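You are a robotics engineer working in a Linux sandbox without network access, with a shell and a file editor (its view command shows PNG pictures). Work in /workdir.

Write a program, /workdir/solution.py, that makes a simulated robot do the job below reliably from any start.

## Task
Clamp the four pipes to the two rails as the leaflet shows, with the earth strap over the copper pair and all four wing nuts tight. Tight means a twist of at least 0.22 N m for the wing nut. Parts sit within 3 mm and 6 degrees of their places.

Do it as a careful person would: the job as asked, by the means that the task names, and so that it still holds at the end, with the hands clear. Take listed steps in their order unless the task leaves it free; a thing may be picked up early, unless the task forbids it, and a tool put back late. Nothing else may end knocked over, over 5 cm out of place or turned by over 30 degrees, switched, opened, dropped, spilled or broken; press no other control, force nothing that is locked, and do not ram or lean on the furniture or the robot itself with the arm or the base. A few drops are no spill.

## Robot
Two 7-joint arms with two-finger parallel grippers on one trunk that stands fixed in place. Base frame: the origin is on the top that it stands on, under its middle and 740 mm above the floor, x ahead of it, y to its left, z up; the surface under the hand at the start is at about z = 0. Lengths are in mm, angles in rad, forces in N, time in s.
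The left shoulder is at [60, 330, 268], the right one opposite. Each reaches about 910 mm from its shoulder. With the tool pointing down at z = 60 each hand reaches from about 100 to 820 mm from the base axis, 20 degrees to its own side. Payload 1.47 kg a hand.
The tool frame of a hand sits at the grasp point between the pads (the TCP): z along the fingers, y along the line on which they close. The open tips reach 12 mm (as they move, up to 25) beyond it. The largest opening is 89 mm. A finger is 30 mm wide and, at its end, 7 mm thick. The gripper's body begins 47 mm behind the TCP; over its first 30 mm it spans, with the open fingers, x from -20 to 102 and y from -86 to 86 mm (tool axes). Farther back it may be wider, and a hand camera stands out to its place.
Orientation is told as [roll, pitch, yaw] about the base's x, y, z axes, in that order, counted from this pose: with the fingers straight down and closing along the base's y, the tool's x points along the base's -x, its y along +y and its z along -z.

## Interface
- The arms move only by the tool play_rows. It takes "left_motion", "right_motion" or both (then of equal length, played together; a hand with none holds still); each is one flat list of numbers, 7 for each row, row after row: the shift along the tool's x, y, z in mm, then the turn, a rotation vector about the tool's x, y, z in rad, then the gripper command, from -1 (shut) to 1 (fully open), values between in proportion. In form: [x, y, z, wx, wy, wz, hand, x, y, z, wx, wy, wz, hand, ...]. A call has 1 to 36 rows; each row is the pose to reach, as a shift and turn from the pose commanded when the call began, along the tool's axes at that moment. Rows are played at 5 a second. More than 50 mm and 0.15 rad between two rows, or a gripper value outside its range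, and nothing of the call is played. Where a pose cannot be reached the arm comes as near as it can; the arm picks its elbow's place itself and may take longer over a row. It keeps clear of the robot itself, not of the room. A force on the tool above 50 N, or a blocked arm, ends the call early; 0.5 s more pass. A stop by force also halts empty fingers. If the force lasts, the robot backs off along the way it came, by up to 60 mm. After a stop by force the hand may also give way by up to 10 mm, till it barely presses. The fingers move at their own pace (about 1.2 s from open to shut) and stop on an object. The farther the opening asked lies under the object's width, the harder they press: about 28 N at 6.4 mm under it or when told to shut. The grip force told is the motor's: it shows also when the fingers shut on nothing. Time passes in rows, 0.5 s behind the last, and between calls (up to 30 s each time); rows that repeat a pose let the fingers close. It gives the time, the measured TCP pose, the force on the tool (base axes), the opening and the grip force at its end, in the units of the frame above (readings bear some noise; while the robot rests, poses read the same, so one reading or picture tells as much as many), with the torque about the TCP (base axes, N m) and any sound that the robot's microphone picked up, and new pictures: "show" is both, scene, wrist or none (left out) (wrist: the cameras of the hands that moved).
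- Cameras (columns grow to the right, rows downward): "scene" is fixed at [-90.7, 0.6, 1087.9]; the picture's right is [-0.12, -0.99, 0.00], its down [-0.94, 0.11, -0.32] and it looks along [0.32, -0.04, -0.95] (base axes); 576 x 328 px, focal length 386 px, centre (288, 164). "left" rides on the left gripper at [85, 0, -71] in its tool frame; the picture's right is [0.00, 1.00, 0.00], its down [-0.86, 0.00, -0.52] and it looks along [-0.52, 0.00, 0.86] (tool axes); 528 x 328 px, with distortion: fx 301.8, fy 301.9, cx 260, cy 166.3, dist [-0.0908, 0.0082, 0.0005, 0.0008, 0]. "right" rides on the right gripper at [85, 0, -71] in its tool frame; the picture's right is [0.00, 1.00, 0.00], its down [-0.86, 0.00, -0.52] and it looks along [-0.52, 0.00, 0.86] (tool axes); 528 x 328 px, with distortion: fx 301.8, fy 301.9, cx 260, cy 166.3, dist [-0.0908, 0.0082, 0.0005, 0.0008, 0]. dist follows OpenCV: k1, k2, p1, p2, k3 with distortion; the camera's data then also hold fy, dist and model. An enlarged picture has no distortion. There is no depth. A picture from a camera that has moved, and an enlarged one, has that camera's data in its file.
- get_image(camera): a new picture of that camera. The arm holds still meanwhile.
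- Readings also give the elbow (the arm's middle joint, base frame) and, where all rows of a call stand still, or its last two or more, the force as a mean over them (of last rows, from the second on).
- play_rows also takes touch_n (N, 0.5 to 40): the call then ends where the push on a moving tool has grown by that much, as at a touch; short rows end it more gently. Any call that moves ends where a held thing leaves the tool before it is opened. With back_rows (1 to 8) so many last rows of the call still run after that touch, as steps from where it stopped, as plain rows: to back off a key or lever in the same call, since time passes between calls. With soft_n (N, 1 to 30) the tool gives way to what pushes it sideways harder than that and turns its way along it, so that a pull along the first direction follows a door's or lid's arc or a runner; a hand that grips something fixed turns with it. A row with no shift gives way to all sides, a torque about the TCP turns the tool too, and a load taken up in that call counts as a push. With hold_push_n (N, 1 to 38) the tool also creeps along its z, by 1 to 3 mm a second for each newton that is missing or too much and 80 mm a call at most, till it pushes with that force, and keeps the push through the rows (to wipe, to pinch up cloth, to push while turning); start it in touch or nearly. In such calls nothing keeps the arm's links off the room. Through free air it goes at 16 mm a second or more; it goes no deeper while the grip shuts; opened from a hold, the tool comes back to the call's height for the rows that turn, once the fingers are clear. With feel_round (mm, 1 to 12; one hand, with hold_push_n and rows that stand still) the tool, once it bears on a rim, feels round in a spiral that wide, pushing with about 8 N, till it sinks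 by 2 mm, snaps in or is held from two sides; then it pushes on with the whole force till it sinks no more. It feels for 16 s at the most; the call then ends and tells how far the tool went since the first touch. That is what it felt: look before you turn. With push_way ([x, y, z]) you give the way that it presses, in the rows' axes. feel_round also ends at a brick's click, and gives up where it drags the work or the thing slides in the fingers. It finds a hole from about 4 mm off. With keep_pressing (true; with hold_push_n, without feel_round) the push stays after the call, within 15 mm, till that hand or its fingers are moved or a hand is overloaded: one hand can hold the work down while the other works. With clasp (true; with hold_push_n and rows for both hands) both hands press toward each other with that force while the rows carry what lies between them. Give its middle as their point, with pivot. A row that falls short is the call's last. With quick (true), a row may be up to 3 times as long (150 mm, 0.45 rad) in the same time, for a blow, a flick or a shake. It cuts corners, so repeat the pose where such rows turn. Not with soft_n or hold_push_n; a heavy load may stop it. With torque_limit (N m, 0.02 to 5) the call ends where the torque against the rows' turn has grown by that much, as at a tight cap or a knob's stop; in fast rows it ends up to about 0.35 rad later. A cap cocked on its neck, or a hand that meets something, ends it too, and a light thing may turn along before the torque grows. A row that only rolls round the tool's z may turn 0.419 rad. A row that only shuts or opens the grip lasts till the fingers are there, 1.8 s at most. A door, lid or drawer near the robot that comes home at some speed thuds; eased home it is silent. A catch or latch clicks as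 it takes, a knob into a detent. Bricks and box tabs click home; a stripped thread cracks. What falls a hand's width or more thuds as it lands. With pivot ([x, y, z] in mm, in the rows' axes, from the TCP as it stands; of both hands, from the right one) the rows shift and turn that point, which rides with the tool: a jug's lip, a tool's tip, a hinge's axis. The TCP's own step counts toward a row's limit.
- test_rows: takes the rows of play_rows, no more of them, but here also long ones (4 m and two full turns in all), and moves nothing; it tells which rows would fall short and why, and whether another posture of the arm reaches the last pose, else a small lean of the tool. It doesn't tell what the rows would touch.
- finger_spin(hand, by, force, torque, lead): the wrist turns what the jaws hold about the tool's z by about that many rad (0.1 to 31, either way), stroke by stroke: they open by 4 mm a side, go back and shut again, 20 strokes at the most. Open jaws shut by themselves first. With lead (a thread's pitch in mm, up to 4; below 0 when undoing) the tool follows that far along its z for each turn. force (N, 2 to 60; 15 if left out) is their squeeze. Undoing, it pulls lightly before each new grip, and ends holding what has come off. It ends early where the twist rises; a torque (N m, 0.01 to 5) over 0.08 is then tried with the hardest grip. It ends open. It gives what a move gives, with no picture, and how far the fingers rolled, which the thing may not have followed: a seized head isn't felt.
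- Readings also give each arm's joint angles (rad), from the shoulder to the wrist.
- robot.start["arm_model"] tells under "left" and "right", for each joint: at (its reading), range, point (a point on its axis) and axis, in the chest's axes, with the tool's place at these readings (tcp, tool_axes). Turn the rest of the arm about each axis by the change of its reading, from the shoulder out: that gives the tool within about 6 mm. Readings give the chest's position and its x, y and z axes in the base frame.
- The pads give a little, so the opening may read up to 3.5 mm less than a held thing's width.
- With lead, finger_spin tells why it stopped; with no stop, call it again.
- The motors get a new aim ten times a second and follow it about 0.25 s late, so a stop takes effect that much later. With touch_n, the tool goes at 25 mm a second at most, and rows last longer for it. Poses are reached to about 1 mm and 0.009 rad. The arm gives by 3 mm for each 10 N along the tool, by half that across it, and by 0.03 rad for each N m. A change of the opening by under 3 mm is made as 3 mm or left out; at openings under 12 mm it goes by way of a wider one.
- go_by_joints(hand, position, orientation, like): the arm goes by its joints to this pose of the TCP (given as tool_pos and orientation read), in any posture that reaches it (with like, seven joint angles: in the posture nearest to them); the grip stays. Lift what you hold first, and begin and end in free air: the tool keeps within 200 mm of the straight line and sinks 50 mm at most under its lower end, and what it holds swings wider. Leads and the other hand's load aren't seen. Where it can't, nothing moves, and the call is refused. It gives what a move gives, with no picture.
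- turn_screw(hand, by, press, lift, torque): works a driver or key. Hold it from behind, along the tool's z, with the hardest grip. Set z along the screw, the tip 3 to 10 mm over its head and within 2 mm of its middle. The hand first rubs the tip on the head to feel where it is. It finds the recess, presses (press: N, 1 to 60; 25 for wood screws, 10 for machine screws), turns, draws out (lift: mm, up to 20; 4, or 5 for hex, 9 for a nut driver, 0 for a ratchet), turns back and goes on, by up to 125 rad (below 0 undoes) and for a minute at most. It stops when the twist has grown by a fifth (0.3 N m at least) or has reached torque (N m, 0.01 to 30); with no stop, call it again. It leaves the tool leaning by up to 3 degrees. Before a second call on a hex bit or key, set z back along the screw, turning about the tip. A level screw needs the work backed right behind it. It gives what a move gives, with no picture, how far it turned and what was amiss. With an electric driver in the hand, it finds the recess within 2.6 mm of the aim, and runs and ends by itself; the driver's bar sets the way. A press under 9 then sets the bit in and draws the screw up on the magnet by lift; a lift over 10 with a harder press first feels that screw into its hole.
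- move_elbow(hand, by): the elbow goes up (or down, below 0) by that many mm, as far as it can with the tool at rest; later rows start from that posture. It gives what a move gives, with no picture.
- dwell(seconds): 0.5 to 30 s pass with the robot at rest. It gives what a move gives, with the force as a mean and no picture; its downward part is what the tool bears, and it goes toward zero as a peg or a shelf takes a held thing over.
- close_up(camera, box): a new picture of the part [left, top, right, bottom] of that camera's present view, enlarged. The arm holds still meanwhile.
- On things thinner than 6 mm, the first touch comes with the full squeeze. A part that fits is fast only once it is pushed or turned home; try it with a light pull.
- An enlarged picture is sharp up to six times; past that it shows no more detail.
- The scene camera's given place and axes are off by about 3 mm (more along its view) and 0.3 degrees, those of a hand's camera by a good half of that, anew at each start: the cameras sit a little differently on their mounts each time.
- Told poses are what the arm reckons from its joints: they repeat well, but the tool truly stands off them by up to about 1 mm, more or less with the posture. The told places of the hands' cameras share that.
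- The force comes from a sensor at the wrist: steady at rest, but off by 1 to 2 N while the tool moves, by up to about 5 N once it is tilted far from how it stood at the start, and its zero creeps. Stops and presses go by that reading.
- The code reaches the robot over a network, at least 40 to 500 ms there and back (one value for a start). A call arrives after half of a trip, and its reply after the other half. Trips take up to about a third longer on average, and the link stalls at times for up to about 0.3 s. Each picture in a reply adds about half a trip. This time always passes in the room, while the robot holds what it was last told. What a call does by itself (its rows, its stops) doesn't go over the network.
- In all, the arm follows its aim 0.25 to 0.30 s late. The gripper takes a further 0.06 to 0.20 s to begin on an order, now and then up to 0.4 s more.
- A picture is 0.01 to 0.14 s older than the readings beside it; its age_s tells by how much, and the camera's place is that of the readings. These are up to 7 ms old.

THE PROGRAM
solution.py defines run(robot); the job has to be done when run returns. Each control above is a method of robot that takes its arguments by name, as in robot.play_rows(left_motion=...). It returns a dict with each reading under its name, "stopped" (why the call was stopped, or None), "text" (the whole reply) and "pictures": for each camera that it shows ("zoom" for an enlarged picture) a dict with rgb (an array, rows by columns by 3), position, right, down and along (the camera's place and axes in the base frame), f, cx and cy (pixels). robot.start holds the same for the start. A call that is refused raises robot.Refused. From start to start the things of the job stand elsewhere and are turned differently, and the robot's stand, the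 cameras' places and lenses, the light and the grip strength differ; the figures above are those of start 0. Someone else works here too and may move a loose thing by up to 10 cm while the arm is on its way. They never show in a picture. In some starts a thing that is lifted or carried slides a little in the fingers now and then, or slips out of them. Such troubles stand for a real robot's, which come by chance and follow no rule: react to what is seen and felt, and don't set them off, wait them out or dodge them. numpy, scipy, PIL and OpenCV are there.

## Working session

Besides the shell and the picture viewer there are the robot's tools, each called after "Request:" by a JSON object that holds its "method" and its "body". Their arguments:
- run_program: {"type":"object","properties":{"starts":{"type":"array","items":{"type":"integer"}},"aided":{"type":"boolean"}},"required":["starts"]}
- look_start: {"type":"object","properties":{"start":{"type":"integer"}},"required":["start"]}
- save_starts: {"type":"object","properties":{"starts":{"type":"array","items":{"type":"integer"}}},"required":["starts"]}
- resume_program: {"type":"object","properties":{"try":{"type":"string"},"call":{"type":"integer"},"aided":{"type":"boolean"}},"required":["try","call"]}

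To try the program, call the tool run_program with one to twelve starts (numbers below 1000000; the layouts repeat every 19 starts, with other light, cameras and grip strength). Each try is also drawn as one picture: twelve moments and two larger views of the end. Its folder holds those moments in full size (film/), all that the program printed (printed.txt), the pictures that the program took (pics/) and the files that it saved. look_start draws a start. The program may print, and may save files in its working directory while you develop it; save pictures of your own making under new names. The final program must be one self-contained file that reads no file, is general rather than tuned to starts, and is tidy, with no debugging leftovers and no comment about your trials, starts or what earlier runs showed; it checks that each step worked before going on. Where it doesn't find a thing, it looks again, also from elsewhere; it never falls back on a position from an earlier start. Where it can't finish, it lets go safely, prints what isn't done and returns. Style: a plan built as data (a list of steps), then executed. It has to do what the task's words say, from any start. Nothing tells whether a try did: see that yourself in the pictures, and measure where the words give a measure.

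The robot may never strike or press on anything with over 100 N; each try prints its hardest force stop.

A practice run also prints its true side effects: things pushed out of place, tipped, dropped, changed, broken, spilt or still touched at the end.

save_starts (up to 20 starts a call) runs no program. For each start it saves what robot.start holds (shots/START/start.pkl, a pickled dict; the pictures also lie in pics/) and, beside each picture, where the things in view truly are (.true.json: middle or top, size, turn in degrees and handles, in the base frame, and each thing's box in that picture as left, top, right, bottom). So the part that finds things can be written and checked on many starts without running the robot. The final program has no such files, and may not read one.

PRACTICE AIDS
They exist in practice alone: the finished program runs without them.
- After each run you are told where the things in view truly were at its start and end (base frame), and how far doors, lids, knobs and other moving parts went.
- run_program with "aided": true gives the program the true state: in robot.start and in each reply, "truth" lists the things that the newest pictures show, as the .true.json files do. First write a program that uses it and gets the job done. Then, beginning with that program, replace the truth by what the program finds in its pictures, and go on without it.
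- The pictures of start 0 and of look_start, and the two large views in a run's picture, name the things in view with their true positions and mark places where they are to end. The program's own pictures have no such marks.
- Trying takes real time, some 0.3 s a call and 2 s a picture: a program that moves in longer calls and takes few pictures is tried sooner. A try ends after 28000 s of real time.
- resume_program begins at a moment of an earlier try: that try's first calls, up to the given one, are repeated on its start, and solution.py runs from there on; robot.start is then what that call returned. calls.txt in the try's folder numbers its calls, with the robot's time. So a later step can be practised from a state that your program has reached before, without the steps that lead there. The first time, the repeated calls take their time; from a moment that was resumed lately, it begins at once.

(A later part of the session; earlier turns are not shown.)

```bash
cd /workdir && ls src dev tmp | head -150 && wc -l src/*.py && cat src/a_core.py src/b_kin.py
```

```text
dev:
base0.py
d1.py
d2.py
e1.py
e10.py
e11.py
e12.py
e2.py
e3.py
e4.py
e5.py
e6.py
e7.py
e8.py
e9.py
log.py
probe.py
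surv.py

src:
a_core.py
b_kin.py
c_arm.py
d_shapes.py
e_vision.py
f_find.py
g_room.py
h_grasp.py
i_job.py
j_plan.py

tmp:
a.png
a.py
all.pkl
cal.pkl
ds.py
ed1.py
fx.pkl
g.png
g2.png
geo.py
grid.py
last.sh
lay
lg.sh
lst.py
m1.png
m2.png
maps.py
mk.sh
mont.py
o1
o1.txt
o2
o2.txt
offsurvey.py
rep.py
res.sh
self.pkl
st.py
sub.py
sv.pkl
t1.py
t2.py
t3.py
t4.py
t5.py
t6.py
t_cal.py
t_cal2.py
t_cal3.py
t_clut.py
t_col.py
t_det.py
t_det2.py
t_det3.py
t_esc.py
t_fix.py
t_gr.py
t_hand.py
t_link.py
t_nut.py
t_push.py
t_self.py
t_self2.py
t_self3.py
t_self4.py
t_v.py
v.py
    95 src/a_core.py
    68 src/b_kin.py
   183 src/c_arm.py
   224 src/d_shapes.py
   151 src/e_vision.py
   250 src/f_find.py
   185 src/g_room.py
   238 src/h_grasp.py
   582 src/i_job.py
    96 src/j_plan.py
  2072 total
"""Clamp four pipes to two rails: saddles, pipes, tops, earth strap, wing nuts.

Lengths are in mm and angles in degrees unless a name says otherwise. A pose is a 4 x 4 matrix.
"""
from contextlib import suppress
from dataclasses import dataclass, replace
from functools import lru_cache
from itertools import product

import cv2
import numpy as np
from scipy.spatial.transform import Rotation

# ---------------------------------------------------------------------------------------------
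# Poses
# ---------------------------------------------------------------------------------------------


def pose(position=(0, 0, 0), axes=np.eye(3)):
    matrix = np.eye(4)
    matrix[:3, :3], matrix[:3, 3] = axes, position
    return matrix


def shift(x=0.0, y=0.0, z=0.0):
    return pose((x, y, z))


@lru_cache(2048)
def turn(axis, angle):
    return pose(axes=Rotation.from_euler(axis, angle, degrees=True).as_matrix())


def nudge(six):
    """The pose of a shift and a rotation vector (rad)."""
    return pose(six[:3], Rotation.from_rotvec(six[3:]).as_matrix())


def inverse(matrix):
    return pose(-matrix[:3, :3].T @ matrix[:3, 3], matrix[:3, :3].T)


def moved(matrix, points):
    return np.asarray(points) @ np.swapaxes(matrix[..., :3, :3], -1, -2) + (
        matrix[:3, 3] if matrix.ndim == 2 else matrix[..., None, :3, 3])


def between(a, b):
    """Shift and rotation vector (rad) that lead from pose a to pose b, in a's axes."""
    step = inverse(a) @ b
    return np.r_[step[:3, 3], Rotation.from_matrix(step[:3, :3]).as_rotvec()]


def distance(a, b):
    return float(np.linalg.norm(a[:3, 3] - b[:3, 3]))


def angle_between(a, b):
    return float(np.degrees(np.linalg.norm(between(a, b)[3:])))


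def heading(matrix):
    return float(np.degrees(np.arctan2(matrix[1, 0], matrix[0, 0])))


def unit(vectors):
    return vectors / (np.linalg.norm(vectors, axis=-1, keepdims=True) + 1e-12)


def downward(position, bearing, pitch=0.0):
    """Tool pose with the fingers down, the camera toward bearing and the camera tipped up by pitch."""
    return shift(*position) @ turn('z', bearing) @ turn('y', -pitch) @ turn('x', 180)


def raised(matrix, height):
    return shift(z=height) @ matrix


def lean(tools):
    """How far the fingers point away from straight down."""
    return np.degrees(np.arccos(np.clip(-np.asarray(tools)[..., 2, 2], -1, 1)))


class Trouble(Exception):
    """A step didn't work."""


class Missing(Trouble):
    """A part isn't where it should be."""

    def __init__(self, message, kind, near):
        super().__init__(message)
        self.kind, self.near = kind, near


# ---------------------------------------------------------------------------------------------
# Kinematics
# ---------------------------------------------------------------------------------------------

WRIST_LENGTH = 247


class Chain:
    """Forward and inverse kinematics of one arm, for many postures at once."""

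    def __init__(self, start, side):
        model = start['arm_model'][side]
        chest = pose(start['chest position'], np.array(start['chest axes'], float).T)
        self.at, self.limits = np.array(model['at']), np.array(model['range'])
        self.points = moved(chest, model['point'])
        self.axes = unit(np.array(model['axis']) @ chest[:3, :3].T)
        self.tool = chest @ pose(model['tcp'], Rotation.from_matrix(np.array(model['tool_axes']).T).as_matrix())
        self.skew = np.cross(np.eye(3)[None], self.axes[:, None])
        self.shoulder, self.clockwise = self.points[0], np.sign(self.axes[6] @ self.tool[:3, 2])

    def forward(self, joints):
        """Tool poses, and a point and the axis of each joint."""
        count = len(joints)
        axes, offset = np.tile(np.eye(3), (count, 1, 1)), np.zeros((count, 3))
        points, directions = np.empty((count, 7, 3)), np.empty((count, 7, 3))
        for i, skew in enumerate(self.skew):
            points[:, i], directions[:, i] = axes @ self.points[i] + offset, axes @ self.axes[i]
            angle = (joints[:, i] - self.at[i])[:, None, None]
            axes = axes @ (np.eye(3) + np.sin(angle) * skew + (1 - np.cos(angle)) * (skew @ skew))
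            offset = points[:, i] - axes @ self.points[i]
        tools = np.tile(np.eye(4), (count, 1, 1))
        tools[:, :3, :3], tools[:, :3, 3] = axes @ self.tool[:3, :3], axes @ self.tool[:3, 3] + offset
        return tools, points, directions

    def postures(self, goals):
        """Postures with the elbow up that reach the goals, and which of them do."""
        goals = np.asarray(goals).reshape(-1, 4, 4)
        wrist = goals[:, :3, 3] - WRIST_LENGTH * goals[:, :3, 2] - self.shoulder
        joints, reached = np.zeros((len(goals), 7)), np.zeros(len(goals), bool)
        for twist in (0, 1.3, -1.3):
            left = ~reached & (np.linalg.norm(wrist, axis=1) < 780) & ((twist == 0) | (lean(goals) > 25))
            if left.any():
                seeds = np.tile([0, 0, 0, 2.0, twist, 1.1, 0], (left.sum(), 1))
                seeds[:, 0] = np.arctan2(wrist[left, 1], wrist[left, 0]) * np.sign(self.axes[0, 2])
                joints[left], reached[left] = self.solve(goals[left], seeds)
                reached &= np.abs(joints[:, 4]) < 2.2
        return joints, reached

    def solve(self, goals, seeds):
        """Postures near the seeds that reach the goals, and which of them do."""
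        goals, joints = np.asarray(goals), np.array(seeds, float)
        for _ in range(30):
            tools, points, directions = self.forward(joints)
            twist = Rotation.from_matrix(goals[:, :3, :3] @ tools[:, :3, :3].transpose(0, 2, 1)).as_rotvec()
            error = np.c_[(goals[:, :3, 3] - tools[:, :3, 3]) / 200, twist]
            if np.abs(error).max() < 1e-4:
                break
            jacobian = np.concatenate([np.cross(directions, tools[:, None, :3, 3] - points) / 200, directions], 2)
            jacobian[:, 2] = 0
            square = jacobian.transpose(0, 2, 1) @ jacobian + 2e-3 * np.eye(6)
            step = (jacobian @ np.linalg.solve(square, error[..., None]))[..., 0]
            joints += step * np.minimum(1, 0.5 / (np.abs(step).max(1, keepdims=True) + 1e-9))
            joints[:, :6] = np.clip(joints[:, :6], self.limits[:6, 0], self.limits[:6, 1])
            joints[:, 6] = (joints[:, 6] + np.pi) % (2 * np.pi) - np.pi
        within = np.abs(joints[:, 6]) < self.limits[6, 1] - 0.05
        return joints, (np.linalg.norm(error, axis=1) < 3e-3) & within
```

```bash
cd /workdir && cat src/c_arm.py src/d_shapes.py
```

```text
# ---------------------------------------------------------------------------------------------
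# One arm with its gripper and camera
# ---------------------------------------------------------------------------------------------

FULL_OPENING = 88.8
LEVEL = turn('y', 180)
CAMERA = pose((85, 0, -71), np.array([[0, 1, 0], [-0.856, 0, -0.517], [-0.517, 0, 0.856]]).T)
CAMERA[:3, :3] = Rotation.from_matrix(CAMERA[:3, :3]).as_matrix()
CAMERA_PITCH, CAMERA_FOCAL, CAMERA_SIZE = 31.1, 301.8, np.array([528, 328])
CAMERA_CENTRE = np.array([260, 166.3])


def tip_length(opening):
    """How far the finger tips reach beyond the TCP."""
    return np.sqrt(55 ** 2 - (opening / 2 - 8.93) ** 2) - 30.04


class Picture:
    """A picture without distortion, with the pose of its camera and of the tool that carries it."""

    def __init__(self, data, opening, mount=np.eye(4)):
        axes = Rotation.from_matrix(np.array([data['right'], data['down'], data['along']]).T).as_matrix()
        self.rgb = np.ascontiguousarray(data['rgb'][..., :3])
        self.told, self.opening, self.covers = pose(data['position'], axes), opening, {}
        self.camera, self.tool = self.told @ mount, self.told @ inverse(CAMERA)
        self.focal, self.centre = data['f'], np.array([data['cx'], data['cy']]) - 0.5
        self.size = np.array(self.rgb.shape[1::-1])

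    @property
    def eye(self):
        return self.camera[:3, 3]

    def local(self, points):
        return (points - self.eye) @ self.camera[:3, :3]

    def pixels(self, points):
        local = self.local(points)
        return self.focal * local[..., :2] / np.maximum(local[..., 2:], 1) + self.centre

    def rays(self, pixels):
        flat = (np.asarray(pixels, float) - self.centre) / self.focal
        return np.concatenate([flat, np.ones_like(flat[..., :1])], -1) @ self.camera[:3, :3].T

    def at_height(self, pixels, height):
        rays = self.rays(pixels)
        return self.eye + rays * (height - self.eye[2]) / rays[..., 2:]

    def contains(self, pixels, margin=0):
        return np.all((pixels >= margin) & (pixels <= self.size - 1 - margin), -1)

    def cover(self, shape, place):
        """The drawing of a thing that stays where it is."""
        key = shape, place.tobytes(), self.camera.tobytes()
        if key not in self.covers:
            self.covers[key] = shape.draw(self, place).astype(np.int16)
        return self.covers[key]

    def shown(self, things):
        """Those of the things that may come into the picture."""
        def inside(shape, place):
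            local = self.local(moved(place, shape.middle))
            return np.all(np.abs(self.focal * local[:2] + (self.centre - self.size / 2) * local[2])
                          < self.size / 2 * local[2] + 1.5 * shape.radius * self.focal)
        return [thing for thing in things if inside(*thing)]


class Arm:
    def __init__(self, robot, side):
        self.robot, self.side, self.chain = robot, side, Chain(robot.start, side)
        self.mount, self.load = np.eye(4), None
        x, y, _ = self.chain.shoulder
        self.parking = downward((x + 70, y + np.sign(y) * 370, 380), np.sign(y) * 79)
        self.read(robot.start)
        self.aim, self.grip = self.tool, FULL_OPENING

    def read(self, reply):
        def own(name):
            return reply[f'{self.side}_{name}']
        self.tool = pose(own('tool_pos'), Rotation.from_euler('xyz', own('orientation')).as_matrix()) @ LEVEL
        self.joints, self.opening = np.array(own('joint angles')), own('opening')
        self.force, self.torque = np.array(own('ft_force')), np.array(own('torque'))
        return reply

    def radius(self, point):
        return float(np.linalg.norm(point[:2] - self.chain.shoulder[:2]))

    def rows(self, path, grips):
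        rows = np.c_[[between(self.aim, goal) for goal in path], np.clip(2 * np.array(grips) / FULL_OPENING - 1, -1, 1)]
        for last, row in zip(rows, rows[1:]):
            if last[3:6] @ row[3:6] < -4:
                row[3:6] -= 2 * np.pi * unit(row[3:6])
        return {f'{self.side}_motion': rows.ravel().tolist()}

    def can(self, path):
        """Whether the arm can follow the poses without meeting its limits or the robot itself."""
        return 'every row is in reach' in self.robot.test_rows(**self.rows(path, [self.grip] * len(path)))['text']

    def could(self, goal):
        """Whether any posture of the arm reaches the pose."""
        text = self.robot.test_rows(**self.rows([goal], [self.grip]))['text']
        return 'every row is in reach' in text or 'another posture' in text

    def check_load(self, stop):
        if self.load and (self.opening < 2 or 'left the tool' in (stop or '')):
            kind, self.load = self.load.kind, None
            raise Missing(f'the {kind.name} slipped out of the fingers', kind, self.tool[:3, 3])

    def jump(self, goal, like):
        """Go by the joints; tells whether the robot found a way."""
        angles = Rotation.from_matrix((goal @ LEVEL)[:3, :3]).as_euler('xyz')
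        try:
            reply = self.read(self.robot.go_by_joints(
                hand=self.side, position=goal[:3, 3].tolist(), orientation=angles.tolist(), like=list(map(float, like))))
        except self.robot.Refused:
            return False
        arrived = not reply['stopped'] and distance(self.tool, goal) < 4
        self.aim = goal if arrived else self.tool
        self.check_load(reply['stopped'])
        return arrived

    def play(self, path, grips=None, **options):
        """Play poses as rows; tells why the robot stopped, or None."""
        grips = grips or [self.grip] * len(path)
        self.grip = grips[-1]
        for first in range(0, len(path), 36):
            part = slice(first, first + 36)
            try:
                reply = self.read(self.robot.play_rows(**self.rows(path[part], grips[part]), **options))
            except self.robot.Refused as refusal:
                raise Trouble(f'the robot refused a move: {refusal}') from refusal
            stop = reply['stopped'] or ('out of reach' if 'out of reach' in reply['text'] else None)
            self.aim = self.tool if stop or 'hold_push_n' in options else path[part][-1]
            self.check_load(stop)
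            if stop:
                return stop
        return None

    def line(self, goal, step=45.0, start=None):
        """Poses along the straight way to the goal."""
        start = self.aim if start is None else start
        way = between(start, goal)
        count = int(max(1, np.ceil(np.linalg.norm(way[:3]) / step), np.ceil(np.linalg.norm(way[3:]) / 0.14)))
        return [start @ nudge(way * (i + 1) / count) for i in range(count)]

    def go(self, goal, step=45.0, **options):
        return self.play(self.line(goal, step), **options)

    def press(self, path, force, **options):
        """Play poses while pushing straight down."""
        return self.play(path, hold_push_n=force, push_way=(-self.aim[2, :3]).tolist(), **options)

    @property
    def carried(self):
        return self.tool @ self.load.place

    def set_grip(self, opening):
        return self.play([self.aim], [opening])

    def photo(self, box=(0, 0, *CAMERA_SIZE)):
        reply = self.robot.close_up(camera=self.side, box=[int(v) for v in box])
        picture = Picture(reply['pictures']['zoom'], self.opening, self.mount)
        self.tool = picture.tool
        return picture

    def photo_of(self, points, margin):
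        """An enlarged picture that holds the points, with a margin in mm."""
        local = moved(inverse(self.tool @ CAMERA), points)
        flat = local[:, :2] / local[:, 2:]
        flat = flat * (1 - 0.085 * np.minimum(1.2, (flat ** 2).sum(1, keepdims=True)))
        low, high = CAMERA_FOCAL * flat.min(0) + CAMERA_CENTRE, CAMERA_FOCAL * flat.max(0) + CAMERA_CENTRE
        size = high - low + 2 * margin * CAMERA_FOCAL / local[:, 2].mean()
        size = CAMERA_SIZE * np.clip((size / CAMERA_SIZE).max(), 1 / 6, 1)
        corner = np.clip((low + high - size) / 2, 0, CAMERA_SIZE - size)
        return self.photo(np.round([*corner, *(corner + size)]))


def viewpoint(target, bearing, reach, pitch=CAMERA_PITCH, above=0.0):
    """Tool pose from which the camera sees the target at that distance, so many degrees above the picture's middle."""
    tool = downward((0, 0, 0), bearing, pitch)
    seen = moved(tool @ CAMERA @ turn('x', above), [0, 0, reach])
    return shift(*(np.asarray(target) - seen)) @ tool


# ---------------------------------------------------------------------------------------------
# Shapes of the things
# ---------------------------------------------------------------------------------------------

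MAT, BLUE, DARK, METAL, COPPER, YELLOW, RED, OTHER = range(8)


@dataclass
class Solid:
    faces: list
    paint: int
    outlined: bool = True


def loft(rings, paint, outlined=True):
    """The closed body through equally long rings of corners."""
    rings = np.array(rings, float)
    faces = [rings[0][::-1], rings[-1]]
    for low, high in zip(rings, rings[1:]):
        faces += [np.array([low[i - 1], low[i], high[i], high[i - 1]]) for i in range(len(low))]
    if sum(face[0] @ area_vector(face) for face in faces) < 0:
        faces = [face[::-1] for face in faces]
    return Solid(faces, paint, outlined)


def area_vector(face):
    return np.cross(face, np.roll(face, -1, 0)).sum(0) / 2


def prism(outline, width, paint):
    """An outline in x and z, drawn out along y."""
    return loft([[(x, y, z) for x, z in outline] for y in (-width / 2, width / 2)], paint)


def rectangle(xs, ys, z):
    return np.array([(xs[0], ys[0], z), (xs[1], ys[0], z), (xs[1], ys[1], z), (xs[0], ys[1], z)], float)


def block(xs, ys, zs, paint, outlined=True):
    return loft([rectangle(xs, ys, z) for z in zs], paint, outlined)


def circle(radius, x, y, z):
    angles = np.arange(24) * np.pi / 12
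    return np.c_[x + radius * np.cos(angles), y + radius * np.sin(angles), np.full(24, z)]


def lathe(profile, paint, place=np.eye(4)):
    return loft([moved(place, circle(radius, 0, 0, z)) for radius, z in profile], paint)


def mark(outline):
    """A flat outline on a face, such as the rim of a hole."""
    return Solid([outline], OTHER)


def span(half, middle=0.0):
    return middle - half, middle + half


class Shape:
    """Faces of a body, and points along every edge that can show in a picture."""

    def __init__(self, solids, spacing):
        bodies = [solid for solid in solids if len(solid.faces) > 1]
        faces = [face for solid in bodies for face in solid.faces]
        self.paints = np.array([solid.paint for solid in bodies for _ in solid.faces])
        self.corners = np.concatenate(faces)
        self.cuts = np.cumsum([0] + [len(face) for face in faces])
        self.normals = unit(np.array([area_vector(face) for face in faces]))
        self.middles = np.array([face.mean(0) for face in faces])
        self.low, self.high = self.corners.min(0), self.corners.max(0)
        self.middle, self.radius = (self.low + self.high) / 2, np.linalg.norm(self.high - self.low) / 2
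        samples = [sample for solid in solids if solid.outlined for sample in self.edge_samples(solid, spacing)]
        self.points, self.tangents, self.sides, self.sharp, self.weights = map(np.array, zip(*samples))

    @staticmethod
    def edge_samples(solid, spacing):
        owners = {}
        for face in solid.faces:
            for start, end in zip(face, np.roll(face, -1, 0)):
                owners[(*start, *end)] = unit(area_vector(face))
        for key, first in owners.items():
            start, end, twin = np.array(key[:3]), np.array(key[3:]), key[3:] + key[:3]
            second = owners.get(twin, first)
            sharp = twin not in owners or first @ second < 0.8
            if (twin in owners and twin < key) or not (sharp or np.cross(first, second) @ (end - start) > 0):
                continue
            length = np.linalg.norm(end - start)
            count = int(np.ceil(length / spacing))
            for i in range(count):
                yield start + (end - start) * (i + 0.5) / count, unit(end - start), (first, second), sharp, length / count

    def facing(self, eyes):
        """Which edge points show from eyes (in the shape's axes), if nothing lies in between."""
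        front = np.einsum('nsk,...nk->...ns', self.sides, eyes[..., None, :] - self.points) > 0
        return (front[..., 0] ^ front[..., 1]) | (self.sharp & front[..., 0])

    def draw(self, picture, place):
        """The number of the face at each pixel, or -1."""
        eye = moved(inverse(place), picture.eye)
        corners = moved(place, self.corners)
        pixels = np.round(np.clip(picture.pixels(corners), -4e4, 4e4) * 8).astype(np.int32)
        ahead = np.minimum.reduceat(picture.local(corners)[:, 2], self.cuts[:-1]) > 5
        front = np.flatnonzero(ahead & (((eye - self.middles) * self.normals).sum(1) > 0))
        canvas = np.full(picture.size[::-1], -1, np.int32)
        for i in front[np.argsort(-np.linalg.norm(self.middles[front] - eye, axis=1))]:
            cv2.fillPoly(canvas, [pixels[self.cuts[i]:self.cuts[i + 1]]], int(i), shift=3)
        return canvas

    def hides(self, drawing, place, points, pixels):
        """Which of the points lie behind the shape."""
        faces = drawing[pixels[:, 1], pixels[:, 0]]
        return (faces >= 0) & (((moved(inverse(place), points) - self.middles[faces]) * self.normals[faces]).sum(1) < -0.4)


def grooved(length, offset, radius, back, land, axis):
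    """Outline of a clamp half: a flat back, and two grooves whose axes lie beyond the lands."""
    reach = np.arccos(abs(axis - land) / radius)
    arcs = [(side * offset - radius * np.sin(a), axis + np.sign(back - axis) * radius * np.cos(a))
            for side in (1, -1) for a in np.linspace(-reach, reach, 9)]
    return [(-length / 2, back), (length / 2, back), (length / 2, land), *arcs, (-length / 2, land)]


KEY_DEPTH = 3


def saddle_shape(length, height, offset, radius, paint):
    return Shape([prism(grooved(length, offset, radius, KEY_DEPTH, height, height + 1), 30, paint),
                  block(span(length / 2 - 10), span(10), (0, KEY_DEPTH), paint, outlined=False),
                  mark(circle(4.8, 0, 0, height)), mark(circle(4.8, 0, 0, 0)[::-1])], 2.5)


def top_shape(length, height, offset, radius, paint):
    return Shape([prism(grooved(length, offset, radius, height - 2, 0, -1), 30, paint),
                  block(span(length / 2 - 2), span(14.8), (height - 2, height), METAL),
                  mark(circle(4.8, 0, 0, height)), mark(circle(4.8, 0, 0, 0)[::-1])], 2.5)


def nut_shape():
    wing = [(7.8, 3.3), (13.8, 5.6), (18.8, 12.5), (19.2, 18.1), (16.1, 21.1), (11.2, 19), (6.3, 10.5)]
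    return Shape([lathe([(8.5, 0), (6.9, 10.4)], METAL), *(prism([(s * x, z) for x, z in wing], 4, METAL) for s in (1, -1)),
                  mark(circle(4.35, 0, 0, 10.4)), mark(circle(4.35, 0, 0, 0)[::-1])], 1.2)


def strap_shape():
    legs = [prism([(s * 76, 0), (s * 76, 2), (s * 30, 2), (s * 22, 14), (s * 21, 13), (s * 29, 0)], 20.5, COPPER)
            for s in (1, -1)]
    sleeve = loft([rectangle(span(22.5 - inset), span(11 - inset), z) for inset, z in
                   ((1.5, 10), (0, 11.5), (0, 17), (0.9, 19.1), (3, 20))], YELLOW)
    return Shape([*legs, sleeve, mark(circle(5.15, 65, 0, 2)), mark(circle(5.15, -65, 0, 2))], 2.5)


def pipe_shape(radius, paint, cap):
    along = turn('y', 90)
    return Shape([lathe([(radius, -87), (radius, 87)], paint, along),
                  *(lathe([(radius + 0.7, s * 87), (radius + 0.7, s * 100)], cap, along) for s in (1, -1))], 4)


RAILS, RAIL_TOP = (-65, 65), 24
LEAFLET_LEAN, STRAP_THICKNESS = 140, 2
SMALL_STUD, LARGE_STUD = (62.2, 80.3), (-56, 88.7)
STUD_TIPS = [(x, y, tip) for y, tip in (SMALL_STUD, LARGE_STUD) for x in RAILS]


def stud_solids(tips):
    return [lathe([(4, RAIL_TOP - 2), (4, z)], METAL, shift(x, y)) for x, y, z in tips]


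def plate_shape():
    solids = [block(span(95), span(150), (0, 3), OTHER)]
    for x in RAILS:
        for lip in (x - 15.85, x + 15.85):
            solids += [block(span(4.65, lip), span(130), (3, RAIL_TOP), METAL, outlined=False),
                       mark(rectangle(span(4.65, lip), span(130), RAIL_TOP))]
        solids.append(block(span(11.2, x), span(130), (3, 5), METAL, outlined=False))
    return Shape([*solids, *stud_solids(STUD_TIPS), *(mark(circle(4, 0, y, 4)) for y in span(140))], 4)


def rack_shape():
    return Shape([block(span(75), span(118.5), (0, 6), COPPER)], 4)


def leaflet_shape():
    """A folded card; its origin is the middle of the front edge, and x points into it."""
    front = np.array([(0, 210, 0), (0, -210, 0), (LEAFLET_LEAN, -210, 265), (LEAFLET_LEAN, 210, 265)])
    steps = [block((LEAFLET_LEAN * z / 265, 195), span(210), (z, z + 10), OTHER, False) for z in range(0, 265, 10)]
    return Shape([mark(front), block((0, 1), span(1), (-2, -1), OTHER, False)], 8), Shape([*steps, mark(front)], 100)


@dataclass(eq=False)
class Kind:
    """A kind of loose part: how it looks, how it can lie, and across what it can be gripped."""
    name: str
    shape: Shape
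    patch: tuple
    rests: tuple
    anchor: tuple = None
    ground: float = 0.0

    def resting(self, index):
        """The pose in which it lies on z = 0 with its middle over the origin."""
        tilted = turn(*self.rests[index]) @ shift(*-self.shape.middle)
        return shift(z=-moved(tilted, self.shape.corners)[:, 2].min()) @ tilted


BLOCK_RESTS = ('x', 0), ('x', 90), ('x', 180), ('y', 90)
NUT_RESTS = ('x', 100), ('x', 113), ('x', 0), ('zx', (10, 100)), ('zx', (-10, 100))
SMALL_SADDLE = Kind('small saddle', saddle_shape(76, 22, 21, 11.3, BLUE), (BLUE, 500, 4500), BLOCK_RESTS)
LARGE_SADDLE = Kind('large saddle', saddle_shape(96, 27, 26, 16.3, DARK), (DARK, 600, 6500), BLOCK_RESTS)
SMALL_TOP = Kind('small top', top_shape(76, 21, 21, 11.3, BLUE), (METAL, 1200, 3600), BLOCK_RESTS)
LARGE_TOP = Kind('large top', top_shape(96, 26, 26, 16.3, DARK), (METAL, 1600, 4600), BLOCK_RESTS)
HOT_PIPE = Kind('hot pipe', pipe_shape(11, COPPER, RED), (RED, 120, 1200), (('x', 0),), (93, 0, 5), 5.3)
COLD_PIPE = Kind('cold pipe', pipe_shape(11, COPPER, BLUE), (BLUE, 120, 1200), (('x', 0),), (93, 0, 5), 5.3)
WASTE_PIPE = Kind('waste pipe', pipe_shape(16, OTHER, METAL), (METAL, 3500, 9500), (('x', 0),), None, 5.3)
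PIPES = HOT_PIPE, COLD_PIPE, WASTE_PIPE
STRAP = Kind('earth strap', strap_shape(), (YELLOW, 150, 1800), (('x', 0), ('x', 90), ('x', 180)))
NUT = Kind('wing nut', nut_shape(), (METAL, 40, 900), NUT_RESTS)
PLATE, RACK, STUDS = plate_shape(), rack_shape(), Shape(stud_solids(STUD_TIPS), 2)
COLUMN = Shape([lathe([(63, 0), (63, 10)], METAL), lathe([(50, 10), (50, 330)], METAL)], 100)
MAST = Shape([lathe([(47, 0), (47, 105)], METAL), lathe([(35, 105), (35, 700)], DARK, turn('y', -12))], 100)
LEAFLET_FRONT, LEAFLET = leaflet_shape()
```

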